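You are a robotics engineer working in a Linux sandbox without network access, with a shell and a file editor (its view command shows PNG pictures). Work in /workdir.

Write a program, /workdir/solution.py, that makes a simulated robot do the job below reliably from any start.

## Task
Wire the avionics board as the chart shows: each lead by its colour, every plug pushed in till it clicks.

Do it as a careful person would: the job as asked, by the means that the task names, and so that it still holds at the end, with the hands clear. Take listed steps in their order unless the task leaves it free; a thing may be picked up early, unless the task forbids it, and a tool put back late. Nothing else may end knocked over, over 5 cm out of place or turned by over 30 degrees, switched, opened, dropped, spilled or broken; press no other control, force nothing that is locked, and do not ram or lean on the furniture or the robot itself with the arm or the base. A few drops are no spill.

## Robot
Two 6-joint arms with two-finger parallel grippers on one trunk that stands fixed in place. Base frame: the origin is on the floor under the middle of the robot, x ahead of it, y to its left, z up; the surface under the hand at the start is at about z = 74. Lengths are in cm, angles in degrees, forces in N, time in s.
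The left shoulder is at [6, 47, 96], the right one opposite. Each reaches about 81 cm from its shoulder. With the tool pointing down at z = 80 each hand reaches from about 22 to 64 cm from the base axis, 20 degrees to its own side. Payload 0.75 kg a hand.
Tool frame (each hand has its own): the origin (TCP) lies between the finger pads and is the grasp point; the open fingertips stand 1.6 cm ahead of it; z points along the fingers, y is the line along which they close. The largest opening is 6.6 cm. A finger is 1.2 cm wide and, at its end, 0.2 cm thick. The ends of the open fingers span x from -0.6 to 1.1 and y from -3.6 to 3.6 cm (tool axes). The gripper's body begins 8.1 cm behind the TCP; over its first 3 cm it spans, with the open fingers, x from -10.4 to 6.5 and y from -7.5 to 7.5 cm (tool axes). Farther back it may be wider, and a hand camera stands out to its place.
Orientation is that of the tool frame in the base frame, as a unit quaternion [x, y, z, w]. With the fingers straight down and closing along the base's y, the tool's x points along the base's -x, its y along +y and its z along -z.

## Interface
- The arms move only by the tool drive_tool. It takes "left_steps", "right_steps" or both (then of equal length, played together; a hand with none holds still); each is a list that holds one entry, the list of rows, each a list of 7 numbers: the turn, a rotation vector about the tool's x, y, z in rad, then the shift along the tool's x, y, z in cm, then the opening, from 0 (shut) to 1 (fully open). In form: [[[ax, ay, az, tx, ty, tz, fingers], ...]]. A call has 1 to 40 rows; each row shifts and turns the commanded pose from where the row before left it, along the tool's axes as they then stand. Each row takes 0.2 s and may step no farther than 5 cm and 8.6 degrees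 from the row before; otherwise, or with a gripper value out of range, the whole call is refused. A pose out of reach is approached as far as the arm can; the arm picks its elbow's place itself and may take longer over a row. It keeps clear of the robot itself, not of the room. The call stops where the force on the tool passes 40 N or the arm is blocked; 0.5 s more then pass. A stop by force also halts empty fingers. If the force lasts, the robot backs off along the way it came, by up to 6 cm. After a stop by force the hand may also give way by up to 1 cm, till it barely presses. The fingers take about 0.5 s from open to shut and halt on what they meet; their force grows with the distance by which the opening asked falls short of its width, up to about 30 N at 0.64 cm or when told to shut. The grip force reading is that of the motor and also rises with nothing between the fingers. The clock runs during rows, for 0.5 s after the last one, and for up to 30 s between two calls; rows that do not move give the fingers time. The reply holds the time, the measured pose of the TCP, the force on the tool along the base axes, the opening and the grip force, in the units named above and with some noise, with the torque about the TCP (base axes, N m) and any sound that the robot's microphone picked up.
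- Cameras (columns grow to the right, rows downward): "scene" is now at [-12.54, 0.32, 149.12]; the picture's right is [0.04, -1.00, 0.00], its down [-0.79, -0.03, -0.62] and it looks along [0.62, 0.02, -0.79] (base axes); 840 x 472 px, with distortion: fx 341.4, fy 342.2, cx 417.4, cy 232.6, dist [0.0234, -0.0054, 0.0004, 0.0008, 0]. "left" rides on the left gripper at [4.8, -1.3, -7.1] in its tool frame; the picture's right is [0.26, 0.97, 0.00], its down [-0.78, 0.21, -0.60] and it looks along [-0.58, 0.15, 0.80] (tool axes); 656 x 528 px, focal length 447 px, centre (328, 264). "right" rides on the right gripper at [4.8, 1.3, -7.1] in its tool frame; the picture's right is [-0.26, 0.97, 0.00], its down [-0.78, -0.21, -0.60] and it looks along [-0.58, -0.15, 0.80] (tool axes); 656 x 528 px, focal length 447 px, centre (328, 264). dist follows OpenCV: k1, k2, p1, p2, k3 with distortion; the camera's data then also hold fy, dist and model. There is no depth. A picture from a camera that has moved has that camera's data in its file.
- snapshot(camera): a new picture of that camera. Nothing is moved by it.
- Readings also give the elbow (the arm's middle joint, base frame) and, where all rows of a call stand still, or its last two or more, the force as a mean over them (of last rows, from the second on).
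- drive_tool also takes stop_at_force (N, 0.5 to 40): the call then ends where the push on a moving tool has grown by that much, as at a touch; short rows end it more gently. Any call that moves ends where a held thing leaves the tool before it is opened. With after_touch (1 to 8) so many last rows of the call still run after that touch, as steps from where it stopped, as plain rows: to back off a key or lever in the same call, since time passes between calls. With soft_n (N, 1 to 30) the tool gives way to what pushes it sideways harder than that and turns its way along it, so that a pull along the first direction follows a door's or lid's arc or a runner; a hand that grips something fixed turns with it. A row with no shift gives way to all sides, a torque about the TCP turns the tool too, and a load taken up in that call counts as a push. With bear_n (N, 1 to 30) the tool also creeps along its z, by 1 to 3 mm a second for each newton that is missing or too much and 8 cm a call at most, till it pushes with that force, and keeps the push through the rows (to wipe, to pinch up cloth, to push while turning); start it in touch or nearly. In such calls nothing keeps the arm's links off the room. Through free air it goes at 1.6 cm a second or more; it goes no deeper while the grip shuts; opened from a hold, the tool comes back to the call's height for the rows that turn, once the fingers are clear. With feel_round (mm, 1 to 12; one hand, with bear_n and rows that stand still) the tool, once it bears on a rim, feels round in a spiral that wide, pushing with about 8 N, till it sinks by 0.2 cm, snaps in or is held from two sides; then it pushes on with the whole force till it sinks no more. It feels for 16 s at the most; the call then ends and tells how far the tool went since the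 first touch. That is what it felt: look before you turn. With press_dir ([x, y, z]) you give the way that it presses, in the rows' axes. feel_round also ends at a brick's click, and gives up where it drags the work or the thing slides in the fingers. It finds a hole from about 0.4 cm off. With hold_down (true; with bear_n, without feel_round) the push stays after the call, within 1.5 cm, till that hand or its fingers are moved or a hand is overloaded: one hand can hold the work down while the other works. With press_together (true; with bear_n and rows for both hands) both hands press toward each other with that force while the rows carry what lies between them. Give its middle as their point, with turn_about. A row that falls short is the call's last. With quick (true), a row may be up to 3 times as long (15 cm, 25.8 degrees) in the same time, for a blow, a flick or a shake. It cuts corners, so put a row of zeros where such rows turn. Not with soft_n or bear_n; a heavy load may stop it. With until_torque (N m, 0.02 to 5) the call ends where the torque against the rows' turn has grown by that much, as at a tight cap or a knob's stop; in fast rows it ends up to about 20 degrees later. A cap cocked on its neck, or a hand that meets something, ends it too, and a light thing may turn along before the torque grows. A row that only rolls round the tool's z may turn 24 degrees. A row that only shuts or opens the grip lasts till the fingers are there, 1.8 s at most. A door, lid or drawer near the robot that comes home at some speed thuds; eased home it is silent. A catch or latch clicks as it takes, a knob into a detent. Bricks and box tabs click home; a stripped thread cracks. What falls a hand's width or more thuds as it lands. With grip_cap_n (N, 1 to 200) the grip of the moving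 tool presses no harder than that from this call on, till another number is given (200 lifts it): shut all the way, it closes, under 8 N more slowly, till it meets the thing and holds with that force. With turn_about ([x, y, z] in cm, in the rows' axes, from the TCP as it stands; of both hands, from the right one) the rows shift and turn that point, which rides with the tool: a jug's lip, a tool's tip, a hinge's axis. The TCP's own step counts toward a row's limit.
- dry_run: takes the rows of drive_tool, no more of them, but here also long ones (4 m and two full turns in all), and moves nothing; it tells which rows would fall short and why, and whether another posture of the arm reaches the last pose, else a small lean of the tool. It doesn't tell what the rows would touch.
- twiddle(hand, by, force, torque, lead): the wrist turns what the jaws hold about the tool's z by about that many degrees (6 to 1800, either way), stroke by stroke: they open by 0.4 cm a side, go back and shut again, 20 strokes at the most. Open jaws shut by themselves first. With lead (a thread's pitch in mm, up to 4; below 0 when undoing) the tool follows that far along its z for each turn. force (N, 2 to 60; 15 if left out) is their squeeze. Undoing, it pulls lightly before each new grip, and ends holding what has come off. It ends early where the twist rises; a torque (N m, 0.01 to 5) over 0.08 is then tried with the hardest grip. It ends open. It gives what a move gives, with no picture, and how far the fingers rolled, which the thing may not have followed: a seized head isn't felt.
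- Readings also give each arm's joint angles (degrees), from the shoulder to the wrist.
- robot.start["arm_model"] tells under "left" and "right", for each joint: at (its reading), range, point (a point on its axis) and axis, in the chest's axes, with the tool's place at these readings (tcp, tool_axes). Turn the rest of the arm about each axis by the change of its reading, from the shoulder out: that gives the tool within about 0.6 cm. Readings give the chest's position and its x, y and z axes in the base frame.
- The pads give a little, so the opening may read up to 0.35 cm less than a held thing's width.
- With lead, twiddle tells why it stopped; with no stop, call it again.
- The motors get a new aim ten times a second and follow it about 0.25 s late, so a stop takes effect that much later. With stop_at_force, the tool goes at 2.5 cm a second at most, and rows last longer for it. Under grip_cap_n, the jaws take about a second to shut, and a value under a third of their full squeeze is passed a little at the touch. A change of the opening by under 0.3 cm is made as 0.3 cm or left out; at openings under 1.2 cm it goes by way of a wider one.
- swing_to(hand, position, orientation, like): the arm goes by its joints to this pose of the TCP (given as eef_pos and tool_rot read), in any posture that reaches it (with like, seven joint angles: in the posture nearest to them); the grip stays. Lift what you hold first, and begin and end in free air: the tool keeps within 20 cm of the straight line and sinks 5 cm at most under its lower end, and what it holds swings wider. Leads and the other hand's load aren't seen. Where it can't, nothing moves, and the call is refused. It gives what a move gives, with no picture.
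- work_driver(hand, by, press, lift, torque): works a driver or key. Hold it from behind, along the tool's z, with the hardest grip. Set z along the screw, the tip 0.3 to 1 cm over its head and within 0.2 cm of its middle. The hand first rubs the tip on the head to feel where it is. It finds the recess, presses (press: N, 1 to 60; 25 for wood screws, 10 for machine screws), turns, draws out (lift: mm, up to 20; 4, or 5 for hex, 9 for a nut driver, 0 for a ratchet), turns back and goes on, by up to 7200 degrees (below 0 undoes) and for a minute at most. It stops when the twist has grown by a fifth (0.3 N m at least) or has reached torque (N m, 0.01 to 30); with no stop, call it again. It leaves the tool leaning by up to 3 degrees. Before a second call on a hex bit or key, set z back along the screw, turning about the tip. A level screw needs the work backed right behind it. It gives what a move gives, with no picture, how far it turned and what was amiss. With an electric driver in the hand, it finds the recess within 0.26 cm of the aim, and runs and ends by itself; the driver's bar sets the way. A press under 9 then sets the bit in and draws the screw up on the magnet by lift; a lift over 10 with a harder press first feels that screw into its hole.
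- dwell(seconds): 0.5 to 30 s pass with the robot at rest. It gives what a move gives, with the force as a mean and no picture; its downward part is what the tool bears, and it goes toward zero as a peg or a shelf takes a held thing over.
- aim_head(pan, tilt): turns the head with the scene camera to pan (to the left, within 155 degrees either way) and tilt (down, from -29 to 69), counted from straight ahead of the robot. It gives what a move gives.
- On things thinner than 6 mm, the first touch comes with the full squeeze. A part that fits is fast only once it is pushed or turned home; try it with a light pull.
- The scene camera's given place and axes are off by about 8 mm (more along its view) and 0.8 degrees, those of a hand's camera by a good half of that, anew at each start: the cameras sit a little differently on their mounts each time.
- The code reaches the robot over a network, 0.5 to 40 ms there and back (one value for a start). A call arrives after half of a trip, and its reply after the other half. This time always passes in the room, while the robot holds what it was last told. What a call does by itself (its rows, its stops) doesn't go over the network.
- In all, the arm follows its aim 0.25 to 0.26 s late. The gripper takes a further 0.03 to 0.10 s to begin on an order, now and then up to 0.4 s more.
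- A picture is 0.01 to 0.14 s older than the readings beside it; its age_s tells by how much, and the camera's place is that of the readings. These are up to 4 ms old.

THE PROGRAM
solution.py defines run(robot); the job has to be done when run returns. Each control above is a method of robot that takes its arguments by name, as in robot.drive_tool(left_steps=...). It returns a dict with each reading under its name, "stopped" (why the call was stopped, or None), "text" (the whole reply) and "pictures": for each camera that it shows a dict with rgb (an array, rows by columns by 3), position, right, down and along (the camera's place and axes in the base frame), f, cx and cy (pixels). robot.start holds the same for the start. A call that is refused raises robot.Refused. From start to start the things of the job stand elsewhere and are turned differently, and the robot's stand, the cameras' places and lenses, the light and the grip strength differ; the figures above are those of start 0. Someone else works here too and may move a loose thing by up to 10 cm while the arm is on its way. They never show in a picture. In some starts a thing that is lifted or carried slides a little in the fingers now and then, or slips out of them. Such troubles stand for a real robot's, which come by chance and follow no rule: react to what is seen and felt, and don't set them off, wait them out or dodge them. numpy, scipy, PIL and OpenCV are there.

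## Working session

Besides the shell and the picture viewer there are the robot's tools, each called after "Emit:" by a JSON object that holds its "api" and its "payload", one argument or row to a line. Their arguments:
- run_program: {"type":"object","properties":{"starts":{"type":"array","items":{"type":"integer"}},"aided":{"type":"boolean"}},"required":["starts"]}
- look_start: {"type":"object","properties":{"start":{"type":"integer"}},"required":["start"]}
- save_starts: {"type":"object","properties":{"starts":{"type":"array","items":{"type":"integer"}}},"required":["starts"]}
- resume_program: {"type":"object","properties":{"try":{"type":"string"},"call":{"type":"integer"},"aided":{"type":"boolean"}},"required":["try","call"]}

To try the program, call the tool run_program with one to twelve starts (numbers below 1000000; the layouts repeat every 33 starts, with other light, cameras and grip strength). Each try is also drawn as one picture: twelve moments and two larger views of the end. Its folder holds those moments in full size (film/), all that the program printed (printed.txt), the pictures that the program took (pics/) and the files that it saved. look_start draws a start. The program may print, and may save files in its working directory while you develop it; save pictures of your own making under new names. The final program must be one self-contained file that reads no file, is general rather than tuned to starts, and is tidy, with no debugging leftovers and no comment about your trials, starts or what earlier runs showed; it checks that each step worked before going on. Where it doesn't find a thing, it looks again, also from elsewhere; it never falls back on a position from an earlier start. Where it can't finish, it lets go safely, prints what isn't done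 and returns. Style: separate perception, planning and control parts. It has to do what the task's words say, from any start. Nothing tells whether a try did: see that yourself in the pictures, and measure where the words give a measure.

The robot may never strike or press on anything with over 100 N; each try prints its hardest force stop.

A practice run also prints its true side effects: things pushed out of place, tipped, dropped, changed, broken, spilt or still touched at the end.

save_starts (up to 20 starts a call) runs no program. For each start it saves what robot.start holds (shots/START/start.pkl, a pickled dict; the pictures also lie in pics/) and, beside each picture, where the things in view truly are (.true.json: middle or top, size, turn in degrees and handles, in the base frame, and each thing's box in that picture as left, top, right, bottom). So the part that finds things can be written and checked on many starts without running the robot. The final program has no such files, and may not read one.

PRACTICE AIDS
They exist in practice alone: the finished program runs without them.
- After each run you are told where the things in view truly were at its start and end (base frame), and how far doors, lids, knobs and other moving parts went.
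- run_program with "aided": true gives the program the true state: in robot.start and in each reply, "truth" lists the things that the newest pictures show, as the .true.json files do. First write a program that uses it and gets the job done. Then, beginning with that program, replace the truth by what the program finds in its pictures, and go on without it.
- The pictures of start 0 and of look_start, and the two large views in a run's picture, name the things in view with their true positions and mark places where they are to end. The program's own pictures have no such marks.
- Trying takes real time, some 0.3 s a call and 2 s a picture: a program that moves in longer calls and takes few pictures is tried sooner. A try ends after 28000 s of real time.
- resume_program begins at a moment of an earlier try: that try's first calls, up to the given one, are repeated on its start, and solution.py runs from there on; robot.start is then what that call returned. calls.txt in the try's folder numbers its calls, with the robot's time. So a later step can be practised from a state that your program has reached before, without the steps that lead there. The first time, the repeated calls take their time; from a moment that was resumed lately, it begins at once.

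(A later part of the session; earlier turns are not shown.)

```bash
cd /workdir && cat src/0_head.py src/a_geometry.py src/b_models.py src/c_picture.py
```

```text
"""Wires the avionics board with two arms.

One hand lifts a lead by a plug, the other takes the end that then hangs free, and both plugs are pushed
home from above. The hand cameras calibrate the arms on the board's sockets and measure every plug.
"""
from dataclasses import dataclass, replace
from itertools import permutations, product

import cv2
import numpy as np
from scipy.spatial.transform import Rotation

# =============================================================================
# Geometry (cm, radians unless a name says degrees; poses are 4 x 4 matrices)
# =============================================================================

UP = np.array([0.0, 0.0, 1.0])


def first(option):
    return option[0]


def unit(v):
    return v / np.maximum(np.linalg.norm(v, axis=-1, keepdims=True), 1e-9)


def rotation(rotvec):
    return cv2.Rodrigues(np.asarray(rotvec, float))[0]


def rotvec_of(R):
    return Rotation.from_matrix(R).as_rotvec()


def pose(R=None, p=(0, 0, 0)):
    T = np.eye(4)
    if R is not None:
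        T[:3, :3] = R
    T[:3, 3] = p
    return T


def inverse(T):
    return pose(T[:3, :3].T, -T[:3, :3].T @ T[:3, 3])


def carry(T, points):
    """Points given in frame T, in T's parent frame."""
    return np.asarray(points, float) @ T[:3, :3].T + T[:3, 3]


def nudged(T, twist):
    """T shifted by twist[:3] and turned by twist[3:], along its own axes."""
    return T @ pose(rotation(twist[3:6]), twist[:3])


def twist_between(A, B):
    D = inverse(A) @ B
    return np.r_[D[:3, 3], rotvec_of(D[:3, :3])]


def shifted(T, offset):
    return pose(T[:3, :3], T[:3, 3] + offset)


def blend(A, B, share):
    return nudged(A, share * twist_between(A, B))


def heading(azimuth_deg):
    a = np.radians(azimuth_deg)
    return np.array([np.cos(a), np.sin(a), 0.0])


def azimuth_of(v):
    return np.degrees(np.arctan2(v[1], v[0]))


def angle_between(a, b):
    return np.degrees(np.arccos(np.clip(unit(a) @ unit(b), -1, 1)))


def frame_along(z, y_hint):
    """Axes with the given z, and y as near to the hint as may be."""
    z = unit(np.asarray(z, float))
    x = unit(np.cross(y_hint, z))
    return np.column_stack([x, np.cross(z, x), z])


def tool_axes(azimuth_deg, tilt_deg):
    """Fingers down and closing across the azimuth, their tips swung towards it by the tilt."""
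    t = np.radians(tilt_deg)
    return frame_along(heading(azimuth_deg) * np.sin(t) - UP * np.cos(t), heading(azimuth_deg + 90))


def spread(shift, turn_deg):
    """Covariance of a twist from standard deviations (one or three of each)."""
    return np.diag(np.r_[np.broadcast_to(shift, 3), np.radians(np.broadcast_to(turn_deg, 3))] ** 2)


class Chain:
    """The six moving joints of an arm."""

    def __init__(self, model, chest):
        self.moving = [i for i, (low, high) in enumerate(model["range"]) if high > low]
        self.zero = np.radians(model["at"])[self.moving]
        self.limits = np.radians(model["range"])[self.moving]
        self.points = carry(chest, np.array(model["point"])[self.moving])
        self.axes = unit(np.array(model["axis"])[self.moving] @ chest[:3, :3].T)
        axes = Rotation.from_matrix(np.transpose(model["tool_axes"])).as_matrix()
        self.tool = chest @ pose(axes, model["tcp"])
        self.shoulder = self.points[1]

    def links(self, q):
        """Tool pose, and each joint's point and axis."""
        R, t = np.eye(3), np.zeros(3)
        points, axes = np.empty((6, 3)), np.empty((6, 3))
        for i, turn in enumerate(q - self.zero):
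            points[i], axes[i] = R @ self.points[i] + t, R @ self.axes[i]
            R = R @ rotation(self.axes[i] * turn)
            t = points[i] - R @ self.points[i]
        return pose(R, t) @ self.tool, points, axes

    def forward(self, q):
        return self.links(q)[0]

    def jacobian(self, q):
        """Tool pose, and the tool's twist in base axes for each joint."""
        T, points, axes = self.links(q)
        return T, np.vstack([np.cross(axes, T[:3, 3] - points).T, axes.T])

    def posture(self, goal):
        """Joint angles for a tool pose with the elbow up and the wrist bent forward, or None beyond reach."""
        upper, fore = self.points[2] - self.shoulder, self.points[4] - self.points[2]
        wrist = carry(goal @ inverse(self.tool), self.points[4]) - self.shoulder
        a, b, c = (np.linalg.norm(v) for v in (upper, fore, wrist))
        if not 15 < c < a + b:
            return None
        ahead = unit((upper + fore) * [1, 1, 0])
        rise = np.arcsin(wrist[2] / c)
        upper_turn = rise + np.arccos((a * a + c * c - b * b) / (2 * a * c)) - np.arctan2(upper[2], upper @ ahead)
        fore_turn = rise - np.arccos((b * b + c * c - a * a) / (2 * b * c)) - np.arctan2(fore[2], fore @ ahead)
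        senses = np.sign([self.axes[0, 2], *np.cross(self.axes[1:3], ahead)[:, 2]])
        turns = senses * [np.radians(azimuth_of(wrist) - azimuth_of(ahead)), upper_turn, fore_turn - upper_turn]
        arm = np.linalg.multi_dot([rotation(axis * turn) for axis, turn in zip(self.axes, turns)])
        basis = np.column_stack([self.axes[3], self.axes[4], np.cross(self.axes[3], self.axes[4])])
        M = basis.T @ arm.T @ goal[:3, :3] @ self.tool[:3, :3].T @ rotation(self.axes[4] * self.zero[4]) @ basis
        bend = np.arccos(np.clip(M[0, 0], -1, 1)) - self.zero[4]
        q = self.zero + np.r_[turns, np.arctan2(M[1, 0], -M[2, 0]), bend, np.arctan2(M[0, 1], M[0, 2])]
        return (q + np.pi) % (2 * np.pi) - np.pi

    def between(self, start, end, shares, lift=0.0):
        """Joint angles on the way: the wrist's joints turn evenly and the tool goes straight, or in an arch."""
        a, b = self.forward(start)[:3, 3], self.forward(end)[:3, 3]
        path, bend = [], np.zeros(6)
        for share in shares:
            q = start + share * (end - start)
            for _ in range(3):
                T, J = self.jacobian(q + bend)
                J, miss = J[:3, :3], a + share * (b - a) + lift * np.sin(np.pi * share) ** 0.7 * UP - T[:3, 3]
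                bend[:3] += np.clip(np.linalg.solve(J.T @ J + 2 * np.eye(3), J.T @ miss), -0.2, 0.2)
            path.append(q + bend)
        return path

    def solve(self, goal, q):
        """Joint angles for a tool pose, near q."""
        q, weight = np.array(q), np.array([1, 1, 1, 20, 20, 20.0])
        for _ in range(20):
            T, J = self.jacobian(q)
            miss = weight * np.r_[goal[:3, 3] - T[:3, 3], rotvec_of(goal[:3, :3] @ T[:3, :3].T)]
            if np.abs(miss).max() < 2e-3:
                break
            J = J * weight[:, None]
            step = np.linalg.solve(J.T @ J + 0.05 * np.eye(6), J.T @ miss)
            q += step * min(1.0, 0.4 / np.abs(step).max())
        return q

# =============================================================================
# What the things of the job and the gripper are like
# =============================================================================

SIDES = ("left", "right")
OTHER = {"left": "right", "right": "left"}
OUTWARD = {"left": 1, "right": -1}

# The board's frame lies in the plane of the sockets, amid the flight controller's; x points away from the robot.
SOCKETS = {
    "CH1": (2, 4.8), "CH2": (2, 1.6), "CH3": (2, -1.6), "CH4": (2, -4.8),
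    "RADIO": (-2, 4.8), "SERVO V": (-2, 1.6), "LOGIC V": (-2, -1.6), "SENSOR": (-2, -4.8),
    "AILERON": (7, 15), "ELEVATOR": (7, 5), "RUDDER": (7, -5), "FLAP": (7, -15),
    "5 V": (-8.4, 2.6), "6 V": (-8.4, -2.6), "RECEIVER": (-7.6, 15), "TILT SENSOR": (-7.6, -15),
}
SOCKET_HEIGHT, PLATE_DEPTH, PLATE_HALF = 3.2, 2.1, (11.6, 20.4)
# Each module's top: middle, half size and colour.
MODULES = [
    ((-0.3, 0), (4.1, 7.2), (150, 186, 157)), ((-8.4, 0), (2.2, 5), (197, 191, 170)),
    ((-7.65, 15), (2.25, 3), (175, 164, 194)), ((-7.65, -15), (2.25, 3), (167, 190, 211)),
    *(((6.7, y), (1.8, 2.4), (197, 198, 195)) for y in (15, 5, -5, -15)),
]
USUAL_TABLE_Z = 74.0
CORD_LENGTH, CORD_WIDTH, BODY_LENGTH, RELIEF_LENGTH, PLAY = 23.0, 0.35, 2.6, 0.9, 0.075


def floor_depth(board, place):
    """How far under the sockets' plane a thing comes to lie at a place."""
    at = carry(inverse(board), place)[:2]
    if any((abs(at - middle) < size).all() for middle, size, _ in MODULES):
        return 0
    return PLATE_DEPTH if (abs(at) < PLATE_HALF).all() else SOCKET_HEIGHT


def ring(radius, z):
    turn = np.linspace(0, 2 * np.pi, 20, endpoint=False)
    return np.column_stack([radius * np.cos(turn), radius * np.sin(turn), np.full(20, z)])


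def slab(half_x, half_y, z):
    return np.array([(x, y, z) for x in (-half_x, half_x) for y in (-half_y, half_y)], float)


class Plug:
    """A kind of plug. Its frame is on the shoulder that meets the socket; z runs to the tip, y along its width."""

    def __init__(self, thickness, width, pin_thickness, pin_width, pin_length):
        self.thickness, self.width, self.pin_length = thickness, width, pin_length
        self.round = thickness == width
        r, back = width / 2, -BODY_LENGTH
        if self.round:
            body = [ring(r - 0.04, 0), ring(r, -0.05), ring(r, back + 0.25), ring(r - 0.1, back)]
            pin = [ring(pin_width / 2, 0), ring(pin_width / 2, pin_length - 0.35), ring(pin_width / 4, pin_length)]
            self.mouth = ring(pin_width / 2 + PLAY, 0)
        else:
            body = [slab(thickness / 2 - x, r - y, z) for inset, x, y in ((0, .1, .1), (.1, 0, .1), (.1, .1, 0))
                    for z in (-inset, back + inset)]
            pin = [slab(pin_thickness / 2, pin_width / 2, z) for z in (0, pin_length - 0.3)]
            pin.append(slab(pin_thickness / 4, pin_width / 2, pin_length))
            self.mouth = slab(pin_thickness / 2 + PLAY, pin_width / 2 + PLAY, 0)
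        relief = [ring(0.35, back), ring(0.25, back - RELIEF_LENGTH)]
        self.parts = [np.vstack(part) for part in (body, relief, pin)]
        self.tip = np.array([0, 0, pin_length])


JACK, BARREL, USB = Plug(1.2, 1.2, 0.35, 0.35, 1.4), Plug(1.2, 1.2, 0.55, 0.55, 1.0), Plug(1.0, 1.7, 0.45, 1.22, 0.9)
MIDDLE = np.array([0, 0, -BODY_LENGTH / 2])
CORD_END = np.array([0, 0, -BODY_LENGTH - RELIEF_LENGTH])


@dataclass(frozen=True)
class Lead:
    colour: str
    plug: Plug
    sockets: tuple


# The chart, in an order that leaves the way to each socket free: the far row first.
CHART = (
    Lead("orange", JACK, ("CH3", "ELEVATOR")), Lead("green", JACK, ("CH2", "RUDDER")),
    Lead("yellow", JACK, ("CH1", "AILERON")), Lead("blue", JACK, ("CH4", "FLAP")),
    Lead("white", USB, ("RADIO", "RECEIVER")), Lead("purple", USB, ("SENSOR", "TILT SENSOR")),
    Lead("red", BARREL, ("SERVO V", "6 V")), Lead("black", BARREL, ("LOGIC V", "5 V")),
)
# Hue and its tolerance in degrees, and the least saturation.
HUES = {"red": (1, 11, 0.42), "orange": (24, 9, 0.55), "yellow": (50, 11, 0.5), "green": (140, 20, 0.47),
        "blue": (219, 18, 0.45), "purple": (270, 20, 0.36)}

FULL_GAP = 6.6
# Sections of a finger along the tool's z: its span in x, and in y from the gripping plane outward.
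FINGER = ((1.71, (-0.23, 0.78), (0.01, 0.2)), (-2.0, (-1.56, 1.48), (0.38, 1.96)), (-5.2, (-3.0, 2.6), (0.7, 3.3)))


def finger_parts(gap, first=0):
    """The two fingers between a section and the next, as convex parts in the tool's frame."""
    return [np.array([(x, sign * (gap / 2 + y), z) for z, xs, ys in FINGER[first:first + 2] for x in xs for y in ys])
            for sign in (1, -1)]


def gripper_balls(side, gap):
    """The gripper as rows of centre (tool frame) and radius."""
    edges = ((1.55, -0.1, 0.63, 0.1, 0.17), (0.9, -0.25, 0.65, 0.3, 0.3), (0.1, -0.4, 0.65, 0.55, 0.45),
             (-0.9, -0.55, 0.65, 0.85, 0.65), (-2.1, -0.8, 0.7, 1.15, 0.85), (-3.6, -1.4, 1.3, 1.1, 1.0),
             (-5.2, -2.0, 2.0, 1.1, 1.1), (-6.7, -1.8, 1.4, 1.1, 1.1))
    fingers = [(x, sign * (gap / 2 + y), z, r) for z, *xs, y, r in edges for x in xs for sign in (1, -1)]
    rail = [(x, y, -8.6, 1.6) for x in (-1.5, 0.3) for y in np.linspace(-6.1, 6.1, 7)]
    camera = [(5.4, -1.3 * OUTWARD[side], -8.0, 1.4), (3.2, -1.3 * OUTWARD[side], -8.8, 1.0)]
    housing = [(x, y, z, 1.7) for x, z in ((-10.1, -11.7), (-7.7, -12.6)) for y in (-0.9, 0.9)]
    wrist = [(-4.8, 0, -12.5, 2.0), (0, 0, -12, 3.2), (0, 0, -15.5, 3.2), (0, 0, -19.5, 3.4)]
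    return np.array(fingers + rail + camera + housing + wrist)

# =============================================================================
# Perception: pictures and outlines
# =============================================================================

def ramp(x, low, high):
    """0 at low, 1 at high, linear between."""
    return np.clip((x - low) / (high - low), 0, 1)


class Picture:
    """A colour-balanced picture with its lens and its camera's best known pose."""

    def __init__(self, data, gains=(1, 1, 1)):
        rgb = data["rgb"].astype(np.float32) * np.float32(gains)
        self.focal = float(data["f"])
        self.centre = np.array([data["cx"], data["cy"]]) - 0.5
        if "dist" in data:
            lens = np.array([[self.focal, 0, data["cx"]], [0, data.get("fy", self.focal), data["cy"]], [0, 0, 1]])
            ideal = np.array([[self.focal, 0, data["cx"]], [0, self.focal, data["cy"]], [0, 0, 1]])
            rgb = cv2.undistort(rgb, lens, np.array(data["dist"], float), None, ideal)
        self.rgb = cv2.GaussianBlur(rgb, (0, 0), 0.7)
        self.size = np.array(rgb.shape[1::-1])
        axes = np.column_stack([data["right"], data["down"], data["along"]])
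        self.pose = pose(Rotation.from_matrix(axes).as_matrix(), data["position"])
        self.hidden = np.zeros(rgb.shape[:2], np.uint8)

    def pixels(self, seen):
        """Pixels of points in the camera's frame."""
        return self.focal * seen[..., :2] / np.maximum(seen[..., 2:], 0.5) + self.centre

    def project(self, points):
        return self.pixels(carry(inverse(self.pose), points))

    def rays(self, pixels):
        flat = (np.asarray(pixels, float) - self.centre) / self.focal
        return unit(np.concatenate([flat, np.ones_like(flat[..., :1])], -1)) @ self.pose[:3, :3].T

    def on_level(self, pixels, z):
        """Where the pixels' rays meet a level plane."""
        rays, eye = self.rays(pixels), self.pose[:3, 3]
        return eye + rays * (z - eye[2]) / np.minimum(rays[..., 2:], -1e-3)

    def shows(self, pixels, margin=3):
        inside = ((pixels > margin) & (pixels < self.size - 1 - margin)).all(-1)
        return inside & (lookup(self.hidden, pixels) == 0)

    def slopes(self, T, points):
        """Pixels of an object's points, and their change with a twist of its pose T in the camera's frame."""
        seen = carry(T, points)
        depth = np.maximum(seen[:, 2], 0.5)
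        lens = np.zeros((len(seen), 2, 3))
        lens[:, 0, 0] = lens[:, 1, 1] = 1
        lens[:, :, 2] = -seen[:, :2] / depth[:, None]
        shift = self.focal / depth[:, None, None] * lens @ T[:3, :3]
        return self.pixels(seen), np.concatenate([shift, np.cross(points[:, None], shift)], 2)


def lookup(image, pixels):
    """Nearest pixels' values."""
    at = np.rint(pixels).astype(np.int32)
    return image[np.clip(at[..., 1], 0, image.shape[0] - 1), np.clip(at[..., 0], 0, image.shape[1] - 1)]


def sample(image, grid):
    """Interpolated values on a two-dimensional grid of pixels."""
    return cv2.remap(image, grid.astype(np.float32), None, cv2.INTER_LINEAR, borderMode=cv2.BORDER_REPLICATE)


def outline(picture, parts, T, count=110):
    """Points on the common outline of convex parts: place on the object, outward normal in the picture, part."""
    rings = []
    for corners in parts:
        pixels = picture.pixels(carry(T, corners))
        order = cv2.convexHull(pixels.astype(np.float32), returnPoints=False).ravel()
        sides = np.roll(pixels[order], -1, 0) - pixels[order]
        normals = unit(sides[:, ::-1] * [1, -1])
        rings.append((corners[order], pixels[order], normals, np.linalg.norm(sides, axis=1)))
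    step = max(2.0, sum(ring[3].sum() for ring in rings) / count)
    found = []
    for i, (corners, pixels, normals, lengths) in enumerate(rings):
        ends = np.cumsum(lengths)
        along = np.arange(step / 2, ends[-1], step)
        side = np.searchsorted(ends, along)
        share = 1 - (ends[side] - along) / lengths[side]
        points = corners[side] + share[:, None] * (np.roll(corners, -1, 0) - corners)[side]
        at = picture.pixels(carry(T, points))
        free = np.ones(len(at), bool)
        for j, (_, other, other_normals, _) in enumerate(rings):
            if j != i:
                free &= np.einsum("pkd,kd->pk", at[:, None] - other, other_normals).max(1) > 1.5
        found.append((points[free], normals[side][free], np.full(free.sum(), i)))
    return [np.concatenate(column) for column in zip(*found)]


def find_edges(picture, pixels, normals, reach, belongs, depth):
    """Offset of the likeliest colour step along each normal, and how clear it is (0 to 1).

    belongs(inner, outer) rates the colours on the two sides of each step, up to depth pixels from it.
    """
    offsets, margin = np.arange(-reach, reach + 0.01, 0.5), 2 * depth
    grid = pixels[:, None] + np.arange(-reach - depth, reach + depth + 0.01, 0.5)[None, :, None] * normals[:, None]
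    aside = 1.2 * (normals[:, ::-1] * [1, -1])[:, None]
    colours = sum(sample(picture.rgb, grid + k * aside) for k in (-1, 0, 1)) / 3

    def beside(distance):
        return [colours[:, margin + k:margin + k + len(offsets)] for k in (-int(2 * distance), int(2 * distance))]

    inner, outer = beside(2)
    across = outer - inner
    contrast = np.linalg.norm(across, axis=2)
    slope = np.einsum("psc,psc->ps", np.subtract(*beside(0.5)), -across) / (contrast + 1e-3)
    rating = np.maximum(belongs(inner, outer), 0.9 * belongs(*beside(depth)))
    peak = np.zeros_like(slope, bool)
    peak[:, 1:-1] = (slope[:, 1:-1] >= slope[:, :-2]) & (slope[:, 1:-1] > slope[:, 2:])
    score = peak * np.sqrt(np.maximum(slope, 0)) * rating * np.exp(-0.7 * (offsets / reach) ** 2)
    rows, best = np.arange(len(pixels)), np.clip(score.argmax(1), 1, len(offsets) - 2)
    before, at, after = (slope[rows, best + k] for k in (-1, 0, 1))
    fine = np.clip(0.25 * (after - before) / np.maximum(2 * at - before - after, 1e-3), -0.3, 0.3)
    clear = (score[rows, best] > 0) * ramp(contrast[rows, best], 7, 25) * ramp(rating[rows, best], 0.1, 0.5)
    return offsets[best] + fine, clear


def fit_outline(picture, parts, prior, covariance, belongs, reaches, start, usable=None, depth=2):
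    """Pose in the camera's frame that lays an object's outline on the picture's edges.

    Gives the pose, its covariance, and the share of each part's visible outline that lies on an edge.
    """
    T, bias = start, 0.0
    pull = np.zeros((7, 7))
    pull[:6, :6], pull[6, 6] = np.linalg.inv(covariance), 1 / 0.4 ** 2
    for reach in reaches:
        points, normals, part = outline(picture, parts, T)
        pixels = picture.pixels(carry(T, points))
        keep = picture.shows(pixels) & (True if usable is None else usable(points))
        if keep.sum() < 8:
            return T, covariance, np.zeros(len(parts))
        points, normals, part, pixels = points[keep], normals[keep], part[keep], pixels[keep]
        offsets, clear = find_edges(picture, pixels, normals, reach, lambda a, b: belongs(a, b, part[:, None]), depth)
        edges = np.sum(pixels * normals, 1) + offsets
        for tolerance in np.maximum(reach * np.array([0.7, 0.4, 0.25, 0.2]), 0.7):
            pixels, slopes = picture.slopes(T, points)
            misses = edges - np.sum(pixels * normals, 1) - bias
            J = np.c_[np.einsum("pd,pdk->pk", normals, slopes), np.ones(len(misses))]
            weights = clear / (1 + (misses / tolerance) ** 2) ** 2 / (1.5 * tolerance) ** 2
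            information = J.T * weights @ J + pull
            step = np.linalg.solve(information, J.T @ (weights * misses) + pull @ np.r_[twist_between(T, prior), -bias])
            T, bias = nudged(T, step), bias + step[6]
    agrees = clear * (np.abs(misses) < 1.5)
    support = np.array([agrees[part == i].sum() / max(3, np.sum(part == i)) for i in range(len(parts))])
    return T, np.linalg.inv(information)[:6, :6], support
```

```bash
cd /workdir && cat src/d_plugs.py
```

```text
# =============================================================================
# Perception: plugs
# =============================================================================

def likeness(rgb, colour):
    """How like a lead's colour each pixel is, 0 to 1."""
    red, green, blue = rgb[..., 0], rgb[..., 1], rgb[..., 2]
    value = np.maximum(np.maximum(red, green), blue)
    chroma = value - np.minimum(np.minimum(red, green), blue)
    saturation = chroma / (value + 6)
    if colour == "white":
        return ramp(saturation, 0.26, 0.16) * np.interp(value, (38, 62, 130), (0, 0.65, 1))
    if colour == "black":
        return ramp(value, 85, 55) * ramp(chroma, 20, 11)
    hue, tolerance, least = HUES[colour]
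    turn = np.degrees(np.arctan2((green - blue) * 0.866, red - (green + blue) / 2)) - hue
    return ramp(np.abs((turn + 180) % 360 - 180), 1.4 * tolerance, 0.7 * tolerance) * ramp(saturation, least - 0.08, least + 0.04)


def is_mat(rgb):
    return (rgb[..., 1] > 1.18 * rgb[..., 0]) & (rgb[..., 1] > rgb[..., 2])


def edge_rating(inner, outer, contrast=1.0):
    """How well an edge suits a lead, from the likeness on its two sides."""
    return np.maximum(ramp(inner - outer, 0.1, 0.6), 0.55 * inner * contrast)


@dataclass
class Sighting:
    """A plug's pose, with the covariance of a twist of it and a mark from 0 to 1 for how well it was seen."""
    pose: np.ndarray
    covariance: np.ndarray
    mark: float = 0.0

    @property
    def middle(self):
        return carry(self.pose, MIDDLE)


class EdgeMaps:
    """For each of 16 directions, where a shrunk picture has the edge of something in a lead's colour."""
    PAD = 64

    def __init__(self, picture, colour, scale):
        self.scale = scale
        rgb = cv2.resize(picture.rgb, None, fx=scale, fy=scale, interpolation=cv2.INTER_AREA)
        hidden = cv2.resize(picture.hidden, rgb.shape[1::-1], interpolation=cv2.INTER_NEAREST) > 0
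        like = likeness(rgb, colour).astype(np.float32)
        self.size = np.array(like.shape[::-1])
        self.inside, self.edges = self.padded(like, hidden, 0.6), []
        for turn in np.arange(16) * np.pi / 8:
            moves = [np.float32([[1, 0, d * np.cos(turn)], [0, 1, d * np.sin(turn)]]) for d in (1.5, -1.5)]
            (like_in, like_out), (rgb_in, rgb_out) = (
                [cv2.warpAffine(image, move, like.shape[::-1], borderMode=cv2.BORDER_REPLICATE) for move in moves]
                for image in (like, rgb))
            contrast = ramp(np.abs(rgb_in - rgb_out).sum(2), 12, 45)
            self.edges.append(self.padded(cv2.dilate(edge_rating(like_in, like_out, contrast) * contrast, None), hidden, 0.35))

    def padded(self, image, hidden, neutral):
        return np.pad(np.where(hidden, neutral, image).astype(np.float32), self.PAD, constant_values=neutral)

    def scores(self, picture, plug, T, low, high):
        """How well a plug that looks as at T fits with its middle at each pixel from low to high."""
        middle = picture.pixels(carry(T, MIDDLE))
        points, normals, part = outline(picture, plug.parts, T, 60)
        points, normals = points[part < 2], normals[part < 2]
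        directions = np.rint(np.arctan2(normals[:, 1], normals[:, 0]) * 8 / np.pi).astype(int) % 16
        core = [MIDDLE + 0.6 * (point - MIDDLE) for point in points[::3]]

        def mean(images, places):
            total = np.zeros((high - low)[::-1], np.float32)
            for image, pixel in zip(images, picture.pixels(carry(T, places))):
                x, y = low + self.PAD + np.clip(np.rint((pixel - middle) * self.scale).astype(int), -self.PAD, self.PAD)
                total += image[y:y + total.shape[0], x:x + total.shape[1]]
            return total / len(places)

        return mean([self.edges[k] for k in directions], points) * mean([self.inside] * len(core), core)


def search_plug(picture, lead, guesses, radius, count=3):
    """Rough poses (camera frame) where the picture shows a plug like one of the guesses, within radius of the first.

    For each of the best places it gives the few most likely turns.
    """
    middle = carry(guesses[0], MIDDLE)
    if middle[2] < 4:
        return []
    density = picture.focal / middle[2]
    maps = EdgeMaps(picture, lead.colour, min(1.0, 13 / density))
    centre, reach = picture.pixels(middle) * maps.scale, radius * density * maps.scale
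    low, high = (np.clip(centre + d, 0, maps.size).astype(int) for d in (-reach, reach + 1))
    if (high <= low).any():
        return []
    scores = np.array([maps.scores(picture, lead.plug, T, low, high) for T in guesses])
    turns, span, found = np.array([T[:3, :3].ravel() for T in guesses]), int(0.7 * density * maps.scale), []
    best = scores.max(0)
    for _ in range(count):
        if best.max() < 0.2:
            break
        place = np.array(np.unravel_index(best.argmax(), best.shape))
        (top, left), (bottom, right) = np.maximum(place - span, 0), place + span + 1
        near, least = scores[:, top:bottom, left:right].copy(), 0.7 * best.max()
        for _ in range(3):
            if near.max() < least:
                break
            k, y, x = np.unravel_index(near.argmax(), near.shape)
            was, pixel = carry(guesses[k], MIDDLE), (low + [left + x, top + y] + 0.5) / maps.scale - 0.5
            found.append(shifted(guesses[k], np.r_[(pixel - picture.centre) / picture.focal, 1] * was[2] - was))
            near[turns @ turns[k] > 1 + 2 * np.cos(0.4)] = 0
        cv2.circle(best, (int(place[1]), int(place[0])), 2 * span, 0, -1)
    return found


def cord_evidence(picture, lead, T):
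    """How clearly a cord of the lead's colour leaves a plug at T in the camera's frame, 0 to 1."""
    end, middle = carry(T, [CORD_END, MIDDLE])
    density, origin = picture.focal / end[2], picture.pixels(end) @ [1, 1j]
    ways = np.exp(1j * (np.angle(origin - picture.pixels(middle) @ [1, 1j]) + np.radians(np.arange(-60, 61, 6))))
    spots = [origin + density * ways[:, None] * (np.linspace(0.3, 1.8, 8) + 1j * aside) for aside in (0, 0.42, -0.42)]
    grids = [np.stack([spot.real, spot.imag], -1) for spot in spots]
    cord, *sides = (sample(picture.rgb, grid) for grid in grids)
    contrast = np.min([np.linalg.norm(cord - side, axis=2) for side in sides], 0)
    evidence = np.sqrt(likeness(cord, lead.colour)) * ramp(contrast, 6, 20)
    return np.where(picture.shows(grids[0]), evidence, 0.5).mean(1).max()


def fit_plug(picture, lead, prior, covariance, start):
    """Sighting in the camera's frame that comes of fitting the plug's outline from a rough pose."""
    def belongs(inner, outer, part):
        metal = 0.5 * ramp(np.ptp(inner, axis=-1) / (inner.max(-1) + 6), 0.4, 0.25)
        return np.where(part == 2, metal, edge_rating(likeness(inner, lead.colour), likeness(outer, lead.colour)))

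    density = picture.focal / carry(start, MIDDLE)[2]
    reaches = [max(3, round(density * size)) for size in (0.25, 0.15, 0.08)]
    T, covariance, support = fit_outline(picture, lead.plug.parts, prior, covariance, belongs, reaches, start,
                                         depth=int(np.clip(0.15 * density, 2, 7)))
    core = picture.pixels(carry(T, MIDDLE + 0.6 * (lead.plug.parts[0] - MIDDLE)))
    core = core[picture.shows(core)]
    filled = likeness(lookup(picture.rgb, core), lead.colour).mean() if len(core) > 3 else 0.0
    mark = np.r_[support, cord_evidence(picture, lead, T)] @ [0.5, 0.22, 0.08, 0.2] * ramp(filled, 0.2, 0.7)
    return Sighting(T, covariance, float(mark))


def turned_about_middle(T, rotvec):
    return T @ pose(None, MIDDLE) @ pose(rotation(rotvec)) @ pose(None, -MIDDLE)


def likely_poses(T, covariance):
    """Poses in the camera's frame that cover the looks which a plug may have, T first."""
    def steps(variance, step, most):
        count = min(most, int(2.2 * np.sqrt(variance) / step + 0.5))
        return step * np.array(sorted(range(-count, count + 1), key=abs))

    middle = carry(T, MIDDLE)
    sight = T[:3, :3].T @ unit(middle)
    level, crosswise, turning = unit(sight * [1, 1, 0]), unit(np.cross(sight, UP)), covariance[3:, 3:]
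    return [shifted(nudged(turned_about_middle(T, level * turn + crosswise * lean), np.r_[0, 0, 0, UP * roll]), middle * np.expm1(far))
            for far in steps(sight @ covariance[:3, :3] @ sight / (middle @ middle), 0.12, 2)
            for turn in steps(level @ turning @ level, 0.17, 8)
            for lean in steps(crosswise @ turning @ crosswise, 0.45, 3)
            for roll in steps(turning[2, 2], 0.5, 3)]


def find_plug(picture, lead, expected, widenings=(), least=0.45):
    """The best sighting of a plug near where it is expected, or None. The search is widened till the plug shows clearly."""
    prior, best = inverse(picture.pose) @ expected.pose, (least, None)
    for stage, widening in enumerate((0, *widenings)):
        covariance = expected.covariance + widening
        radius = 0.5 + 3 * np.sqrt(np.diag(covariance)[:3].max())
        free = np.r_[1, 1, 1, 1, 1, not lead.plug.round]
        for start in search_plug(picture, lead, likely_poses(prior, covariance * np.outer(free, free)), radius):
            seen = fit_plug(picture, lead, prior, covariance, start)
            miss = twist_between(prior, seen.pose)
            best = max(best, (seen.mark - 0.008 * miss @ np.linalg.solve(covariance, miss) - 0.05 * stage, seen), key=first)
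        if best[0] > 0.82:
            break
    return best[1] and Sighting(picture.pose @ best[1].pose, best[1].covariance, best[1].mark)


def lying_pose(middle, direction, on_edge):
    """Pose of a plug that lies level, flat or on its narrow side."""
    direction = unit(direction * [1, 1, 0])
    return pose(frame_along(direction, UP if on_edge else np.cross(direction, UP)), middle) @ pose(None, -MIDDLE)


def lies_on_edge(plug, T):
    return not plug.round and abs(T[2, 1]) > 0.7


def resting_place(picture, pixel, height, board):
    """Where a point is that shows at a pixel and lies at a height over a module, the plate or the table."""
    for depth in (0, PLATE_DEPTH, SOCKET_HEIGHT):
        place = picture.on_level(pixel, board[2, 3] - depth + height)
        if floor_depth(board, place) <= depth:
            return place


def on_mat_or_board(picture, place, board):
    around = place + ring(3, -0.5)
    pixels = picture.project(around)
    fitting = is_mat(lookup(picture.rgb, pixels)) | [floor_depth(board, point) < SOCKET_HEIGHT for point in around]
    return 2 * np.sum(fitting & picture.shows(pixels)) > picture.shows(pixels).sum()


def lying_plugs(picture, lead, board):
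    """All sightings of a lead's plugs that lie about, best first."""
    plug, to_camera = lead.plug, inverse(picture.pose)
    centre = picture.on_level(picture.centre, board[2, 3] - PLATE_DEPTH)
    guesses = [to_camera @ lying_pose(centre, heading(a), on_edge) for on_edge in {False, not plug.round} for a in range(0, 360, 10)]
    fits, found = [], []
    for T in search_plug(picture, lead, guesses, 60, 8):
        rough = picture.pose @ T
        on_edge = lies_on_edge(plug, rough)
        middle = resting_place(picture, picture.pixels(carry(T, MIDDLE)), (plug.width if on_edge else plug.thickness) / 2, board)
        T = to_camera @ lying_pose(middle, rough[:3, 2], on_edge)
        seen = fit_plug(picture, lead, T, lying_doubt(on_edge, 0.4, 1, 10, 4), T)
        fits.append(Sighting(picture.pose @ seen.pose, seen.covariance, seen.mark - 0.04 * on_edge))
    for seen in sorted(fits, key=lambda sighting: -sighting.mark):
        if seen.mark > 0.68 and all(np.linalg.norm(seen.middle - other.middle) > 3 for other in found):
            found.append(seen)
    return [seen for seen in found if on_mat_or_board(picture, seen.middle, board)]


def lying_doubt(on_edge, height, place, turn_deg, lean_deg):
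    if on_edge:
        return spread((place, height, place), (lean_deg, turn_deg, lean_deg))
    return spread((height, place, place), (turn_deg, lean_deg, lean_deg))


def clutter(picture, lead, sighting):
    """How much of other leads lies where the fingers would come down beside a plug, 0 to 1."""
    along = unit(sighting.pose[:3, 2] * [1, 1, 0])
    offsets = np.linspace(0.1, 1.1, 9) + lead.plug.width / 2
    points = [sighting.middle - 0.4 * UP + a * along + b * np.cross(along, UP)
              for a in np.linspace(-1.2, 1.2, 7) for b in np.r_[offsets, -offsets]]
    pixels = picture.project(points)
    colours = lookup(picture.rgb, pixels)
    others = np.max([likeness(colours, other.colour) for other in CHART if other is not lead], 0)
    return min(1.0, 8 * np.mean((others > 0.5) & picture.shows(pixels)))


def follow_cord(picture, lead, sighting):
    """How far a lying lead shows unbroken from this plug on, and the lead that lies over it there, if any."""
    own = ((likeness(picture.rgb, lead.colour) > 0.3) & (picture.hidden == 0)).astype(np.uint8)
    middle = picture.project(sighting.middle)
    cv2.line(own, *(tuple(map(int, pixel)) for pixel in (middle, picture.project(carry(sighting.pose, CORD_END)))), 1, 3)
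    labels = cv2.connectedComponents(own)[1]
    pixels = np.argwhere(labels == lookup(labels, middle))[:, ::-1]
    distances = np.linalg.norm(picture.on_level(pixels, sighting.middle[2]) - sighting.middle, axis=1)
    around = pixels[distances.argmax()] + np.array(list(product(range(-5, 6), repeat=2)))
    if distances.max() > CORD_LENGTH + 2 or not picture.shows(around).all():
        return CORD_LENGTH, None
    shares = [(np.mean(likeness(lookup(picture.rgb, around), other.colour) > 0.4), other) for other in CHART if other is not lead]
    return distances.max(), max([(0.12, None)] + shares, key=first)[1]
```

```bash
cd /workdir && cat src/h_skills.py | head -340
```

```text
# =============================================================================
# Skills: looking about, taking hold, pushing home
# =============================================================================

@dataclass
class Hold:
    """How a hand has its end of the lead.

    That is the plug's pose in the tool's frame, whether it has only the cord, by how many degrees the far plug
    turned out to be twisted when it hung free, and whether the plug has shifted too far to be pushed home.
    """
    grip: np.ndarray
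    by_cord: bool = False
    twist: float = 0.0
    spoilt: bool = False

    @property
    def across(self):
        return abs(self.grip[1, 0]) > 0.7

    def cord_end(self):
        return PINCH if self.by_cord else carry(self.grip, CORD_END)

    def free_length(self):
        return CORD_LENGTH - (CORD_END[2] - CORD_GRIP[2]) * self.by_cord

    def width(self, plug):
        return CORD_WIDTH if self.by_cord else plug.thickness if self.across else plug.width

    def upright_tool(self, cord_end, azimuth):
        """The tool's pose that has the plug point down, with the cord leaving the hold at a place."""
        axes = upright((0, 0, 0), azimuth) @ inverse(pose(frame_along(self.grip[:3, 2], [0, 1, 0]), self.grip[:3, 3]))
        return shifted(axes, cord_end - carry(axes, self.cord_end()))


def facing(plug_pose, azimuth):
    """A round plug's pose, rolled to suit a hand that comes along the azimuth."""
    return pose(frame_along(plug_pose[:3, 2], heading(azimuth + 90)), plug_pose[:3, 3])


def flipped(plug_pose):
    return plug_pose @ pose(rotation(np.pi * UP))


class Skills:
    """The single steps of the job. Each checks its own outcome and raises Setback if it failed."""

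    def __init__(self, robot):
        self.robot, self.hands = robot, Hands(robot)
        self.calibration, self.arms = self.hands.calibration, self.hands.arms
        self.planner, self.lead, self.holds = None, None, {}

    # ---- getting about

    def stance_now(self, side):
        tool, arm = self.hands.tool(side), self.arms[side]
        return Stance(side, tool, arm.q, self.planner.balls(side, tool, arm.q, arm.gap), 0.0)

    def anchors(self):
        return [self.calibration.socket(name) - CORD_END for name in self.lead.sockets if name in self.planner.seated]

    def overstretch(self, tools):
        if not self.holds:
            return 0
        ends = [carry(tools[side], hold.cord_end()) for side, hold in self.holds.items()] + self.anchors()
        length = min(hold.free_length() for hold in self.holds.values())
        return max((np.linalg.norm(a - b) - (length - 2) for a, b in permutations(ends, 2)), default=0)

    def detours(self, sides):
        """Readings with the hands above the board, each to its own side."""
        board = self.calibration.board()[:3, 3]
        for height, back, azimuth in product((20, 13), (4, 10), (60, 30)):
            stances = [self.planner.stance(side, pose(tool_axes(-azimuth * OUTWARD[side], 40), board + [-back, 7.5 * OUTWARD[side], height]), 2)
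                       for side in sides]
            if all(stance.cost < np.inf for stance in stances):
                yield {stance.side: stance.q for stance in stances}

    def travel(self, tools, **options):
        """Takes hands to true poses by a free way."""
        goals = {side: self.hands.readings_for(side, tool) for side, tool in tools.items()}
        goals = {side: q for side, q in goals.items() if abs(q - self.arms[side].q).max() > np.radians(1.5)}
        if not goals:
            return
        legs = self.planner.route({side: arm.q for side, arm in self.arms.items()}, goals,
                                  {side: arm.gap for side, arm in self.arms.items()}, self.overstretch, self.detours(goals))
        if legs is None:
            raise Setback("no free way for the " + " and the ".join(goals) + " hand")
        for ends, lift in legs:
            self.hands.sweep(ends, lift, **options)
            self.check_holds()

    @staticmethod
    def rest_pose(side):
        return pose(tool_axes(-25 * OUTWARD[side], 0), (30, 36 * OUTWARD[side], 100))

    def rest(self, *sides):
        self.travel({side: self.rest_pose(side) for side in sides})

    def viewing(self, side, target, axes, distance, dip=0.0):
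        """Tool pose from which the camera sees a target at a distance, dip degrees under the picture's middle."""
        spot = carry(self.calibration.mount(side), distance * np.array([0, -np.sin(np.radians(dip)), np.cos(np.radians(dip))]))
        return pose(axes, target - axes @ spot)

    # ---- the board

    def find_board(self):
        for pan, tilt in ((0, 50), (-10, 44), (8, 56)):
            self.hands.absorb(self.robot.aim_head(pan=pan, tilt=tilt))
            picture = Picture(self.hands.snapshot("scene"))
            found = locate_board(picture, USUAL_TABLE_Z)
            if found is not None:
                self.calibration.place_board(found[0], found[1], USUAL_TABLE_Z + SOCKET_HEIGHT, found[2])
                return locate_table(picture, USUAL_TABLE_Z)
        raise Setback("the board is not to be seen")

    def measure_mount(self, side):
        for turn in (0, 25, -25, 50):
            if turn:
                self.travel({side: self.rest_pose(side) @ pose(rotation(UP * np.radians(turn)))})
            found = fit_fingers(Picture(self.hands.snapshot(side)), self.calibration.mounts[side], self.arms[side].gap)
            if found:
                return self.calibration.place_camera(side, *found)
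        raise Setback(f"the {side} camera doesn't show its fingertips")

    def study_board(self, side):
        """Looks at the board from several sides, which calibrates the arm."""
        middle, views, gains = self.calibration.board()[:3, 3], 0, []
        radial = azimuth_of(middle - self.arms[side].chain.shoulder)
        for turn, tilt, distance, dip in ((0, -5, 30, 0), (50, -15, 24, 0), (40, 42, 22, 16), (-35, 42, 22, 16), (-30, 5, 22, 0)):
            axes = tool_axes(radial + turn * OUTWARD[side], tilt)
            stance = best_stance(
                self.planner.stance(side, self.viewing(side, middle + [-back, aside * OUTWARD[side], 0], axes, distance, dip), FULL_GAP)
                for back in (0, 3) for aside in (2, 6, 10))
            if stance:
                self.travel({side: stance.tool})
                picture = self.hands.look(side)
                if self.calibration.observe(side, self.arms[side].q, picture, self.planner.free_sockets(), dark_spots(picture), 5):
                    views += 1
                    gains.append(colour_gains(picture, self.calibration.board()))
        gains = [g for g in gains if g is not None]
        if views < 3 or not gains:
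            raise Setback(f"the {side} camera doesn't show the sockets")
        self.hands.gains[side] = self.hands.gains[side] * np.median(gains, 0)

    def get_ready(self):
        for side in SIDES:
            self.arms[side].opening = 1.0
        self.hands.sweep({side: self.hands.readings_for(side, self.rest_pose(side)) for side in SIDES}, lift=3)
        self.planner = Planner(self.calibration, self.find_board())
        for side in SIDES:
            self.measure_mount(side)
            self.study_board(side)
            self.rest(side)

    # ---- taking a lead from the table

    def survey(self, side, x, aside):
        """A picture from above of a place on the table, aside from the board's middle; None if the arm can't take one."""
        target = np.array([x, self.calibration.board()[1, 3] + OUTWARD[side] * aside, self.planner.table_z])
        stance = best_stance(
            self.planner.stance(side, self.viewing(side, target, tool_axes(turn * OUTWARD[side], tilt), 36), FULL_GAP)
            for turn in (10, -10, -30) for tilt in (-30, -20, -10, 0, 10))
        if stance is None:
            return None
        self.arms[side].opening = 1.0
        self.travel({side: stance.tool, OTHER[side]: self.rest_pose(OTHER[side])})
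        return self.hands.look(side)

    def level_tool(self, plug_pose, grip, floor_z):
        """The tool's pose above a lying plug for a grip, with the fingertips clear of the floor."""
        tool = min((T @ inverse(grip) for T in (plug_pose, flipped(plug_pose))), key=lambda T: T[2, 2])
        return shifted(tool, UP * max(0.0, floor_z + 0.08 - carry(tool, np.vstack(finger_parts(0)))[:, 2].min()))

    def table_grasps(self, side, sighting):
        """Costed ways to take a lying plug: the grip and the tool's pose."""
        plug, on_edge = self.lead.plug, lies_on_edge(self.lead.plug, sighting.pose)
        lying = lying_pose(sighting.middle, sighting.pose[:3, 2], on_edge)
        for slant, extra in ((SLANT, 0), (70, 16), (90, 14), (110, 18)):
            grip = grip_pose(PLUG_GRIP if slant == SLANT else MIDDLE, slant, on_edge)
            tool = self.level_tool(lying, grip, sighting.middle[2] - (plug.width if on_edge else plug.thickness) / 2)
            cost = extra + sum(self.planner.stance(side, shifted(tool, UP * up), plug.width + 1.3).cost for up in (0, 6)) / 2
            yield cost, shifted(grip, (lying[:3, 3] - (tool @ grip)[:3, 3]) @ tool[:3, :3]), tool

    def take_from_table(self, side, sighting):
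        plug, on_edge = self.lead.plug, lies_on_edge(self.lead.plug, sighting.pose)
        on_table = floor_depth(self.calibration.board(), sighting.middle) == SOCKET_HEIGHT
        doubt = lying_doubt(on_edge, 0.25 if on_table else 0.8, 1.2, 8, 3 if on_table else 10)
        for height in (6, 2):
            grasp = cheapest(self.table_grasps(side, sighting))
            if grasp is None:
                raise Setback("the plug lies out of reach")
            self.arms[side].opening = (plug.width + (2.5 if height > 3 else 1.3)) / FULL_GAP
            if height > 3:
                self.travel({side: shifted(grasp[2], UP * height), OTHER[side]: self.rest_pose(OTHER[side])})
            else:
                self.hands.move(side, shifted(grasp[2], UP * height))
            sighting = find_plug(self.hands.look(side), self.lead, Sighting(sighting.pose, doubt),
                                 [lying_doubt(on_edge, 0.5, 1.2, 16, 10)], 0.68)
            if sighting is None:
                raise Setback("the plug isn't where it was")
            doubt = lying_doubt(on_edge, 0.15, 0.3, 4, 3)
        _, grip, tool = cheapest(self.table_grasps(side, sighting)) or grasp
        self.hands.settle(side, shifted(tool, UP * 1.2), PINCH, 0.2, 2)
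        self.hands.move(side, tool, speed=5)
        if self.arms[side].wrench[2] < TOUCH:
            self.hands.settle(side, tool, PINCH, 0.2, 1)
        self.close_on(side, Hold(inverse(self.hands.tool(side)) @ tool @ grip))
        self.hands.move(side, shifted(self.hands.tool(side), UP * 6), speed=6)
        self.measure_hold(side, self.hands.look(side))

    # ---- what is in hand

    def has_hold(self, side, hold):
        width = hold.width(self.lead.plug)
        return width - (0.33 if hold.by_cord else 0.3) < self.arms[side].gap < width + (0.15 if hold.by_cord else 0.02)

    def forget_lost_holds(self):
        """Gives the hands whose fingers have closed on nothing since they took hold."""
        lost = [side for side, hold in self.holds.items()
                if self.arms[side].gap < hold.width(self.lead.plug) - (0.33 if hold.by_cord else 0.45)]
        for side in lost:
            del self.holds[side]
        return lost

    def check_holds(self):
        for side in self.forget_lost_holds():
            raise Setback(f"the lead has slipped from the {side} hand")

    def close_on(self, side, hold):
        """Shuts a hand. A flat plug may turn between the fingers as they meet it."""
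        hold.grip[1, 3] = 0
        self.hands.set_gap(side, 0)
        for result in (hold, Hold(hold.grip @ pose(rotation(UP * np.pi / 2)), hold.by_cord)):
            if self.has_hold(side, result):
                self.holds[side] = result
                return
        gap = self.arms[side].gap
        self.hands.set_gap(side, self.lead.plug.width + 1.3)
        raise Setback(f"the {side} fingers closed to {gap:.2f} cm")

    def measure_hold(self, side, picture, least=0.55):
        """Updates where the plug sits in the fingers. Tells whether the picture showed it."""
        self.check_holds()
        hold, tool = self.holds[side], self.hands.tool(side)
        square = pose(frame_along(hold.grip[:3, 2] * [1, 0, 1], [0, 1, 0]), hold.grip[:3, 3] * [1, 0, 1])
        if hold.across:
            square = square @ pose(rotation(UP * np.pi / 2))
        doubts = [spread((0.04, shift, shift), (turn, 1.5, 1.5)) if hold.across else spread((shift, 0.04, shift), (1.5, turn, 1.5))
                  for shift, turn in ((0.25, 4), (0.4, 12), (0.8, 28))]
        seen = find_plug(picture, self.lead, Sighting(tool @ square, doubts[0]), doubts[1:], least)
        if seen:
            hold.grip = inverse(tool) @ seen.pose
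        return seen is not None

    @staticmethod
    def drawn_back(tool, share=1.0):
        return shifted(tool, share * (1.5 * UP - 3.5 * tool[:3, 2]))

    def back_off(self, side):
        """Draws an empty hand back along its fingers, so that cords slip off them, till it is over those on the board."""
        tool, other = self.drawn_back(self.hands.tool(side)), self.stance_now(OTHER[side])
        self.hands.move(side, tool, speed=10)
        if tool[2, 3] < self.calibration.board()[2, 3] + 9:
            ways = [shifted(tool, up * UP - back * tool[:3, 2]) for up, back in ((3, 4.5), (4.5, 2.5), (6, 0))]
            best = cheapest((self.planner.stance(side, way, 2, [other]).cost + 4 * k, way) for k, way in enumerate(ways))
            if best:
                self.hands.move(side, best[1], speed=12)

    def let_go(self, side):
        hold = self.holds.pop(side)
        self.hands.set_gap(side, hold.width(self.lead.plug) + (2 if hold.by_cord else 0.8))
        self.back_off(side)

    # ---- from hand to hand

    def loose_plug(self, tool, hold):
        """Where the plug should hang that is neither held nor seated: the far one, or the one under a hold on the cord."""
        plug = tool @ hold.grip
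        middle = carry(plug, MIDDLE) if self.anchors() else hanging_from(carry(tool, hold.cord_end()), -plug[:3, 2], hold.free_length())
        return upright(middle + UP * MIDDLE[2], azimuth_of(plug[:3, 1]) - 90 + hold.twist)

    def hanging_grasps(self, side, plug_pose, wanted, others, azimuths):
        """Stances in which a hand would have a hanging plug by the wanted hold."""
        any_side = self.lead.plug.round or wanted.by_cord
        for plug in [facing(plug_pose, a) for a in azimuths] if any_side else [plug_pose, flipped(plug_pose)]:
            tool = plug @ inverse(wanted.grip)
            stance = self.planner.stance(side, tool, 4, others)
            if stance.cost < np.inf:
                stance.cost += self.planner.stance(side, self.stand_off(tool, 8), 4, others).cost / 2
            yield stance

    @staticmethod
    def stand_off(tool, distance):
        return shifted(tool, distance * (0.25 * UP - unit(tool[:3, 2] * [1, 1, 0])))

    def offering_poses(self, holder):
        """Tool poses that have the loose plug hang over the board."""
        hold, board, anchors = self.holds[holder], self.calibration.board()[:3, 3], self.anchors()
        if anchors:
            for bearing, (radius, height), azimuth in product(range(90, 271, 30), ((9, 10), (5, 12)), range(20, 121, 20)):
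                yield hold.upright_tool(anchors[0] + radius * heading(bearing) + height * UP, -azimuth * OUTWARD[holder])
        else:
            for back, aside, azimuth in product((4, 9), (-5, 2, 9), range(-20, 101, 20)):
                axes = pose(tool_axes(-azimuth * OUTWARD[holder], 30))
                place = np.array([max(30, board[0] - back), board[1] + aside, board[2] + 15])
                yield shifted(axes, place - carry(self.loose_plug(axes, hold), MIDDLE))

    def meeting(self, holder, wanted):
        """Tool poses for the hand that has the lead, and for the other on the loose plug by one of the costed holds."""
        hold, taker, options = self.holds[holder], OTHER[holder], []
        azimuths = -OUTWARD[taker] * np.arange(0, 101, 20)
        for tool in self.offering_poses(holder):
            stance = self.planner.stance(holder, tool, hold.width(self.lead.plug))
            if stance.cost < 15:
                cord = np.reshape([(*place, 0) for end in self.anchors() for place in np.linspace(end, tool[:3, 3], 8)[:6]], (-1, 4))
                options += [(cost + stance.cost + grasp.cost + 2 * ramp(gap_between(grasp.balls, cord), 3, -1), tool, grasp.tool)
                            for cost, new in wanted
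                            for grasp in self.hanging_grasps(taker, self.loose_plug(tool, hold), new, [stance], azimuths)
                            if grasp.cost < np.inf]
        best = cheapest(options)
        if best is None:
            raise Setback("no place to pass the lead")
        return best[1:]

    def hoist(self, side, goal):
        """Lifts the lead to the goal's height, as near above where it lies as the arm can."""
        now = self.hands.tool(side)
        back = -(now @ self.holds[side].grip)[:3, 2] * [1, 1, 0]
        options = []
        for ahead, share, tilt in product((0, 8, 16), (0, 0.3, 0.6), (0, 15, 30)):
            place = (1 - share) * (now[:3, 3] + ahead * back) + share * goal[:3, 3]
            tool = pose(tool_axes(azimuth_of(now[:3, 1]) - 90, tilt), (*place[:2], goal[2, 3]))
            options.append((self.planner.stance(side, tool, 1.2).cost + 10 * share - 0.1 * ahead, tool))
        best = cheapest(options)
        if best:
            self.travel({side: best[1]}, speed=12, smooth=True)

    def pass_loose_plug(self, holder, wanted):
        """Lets the loose plug hang from one hand, and takes it with the other by one of the costed holds."""
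```

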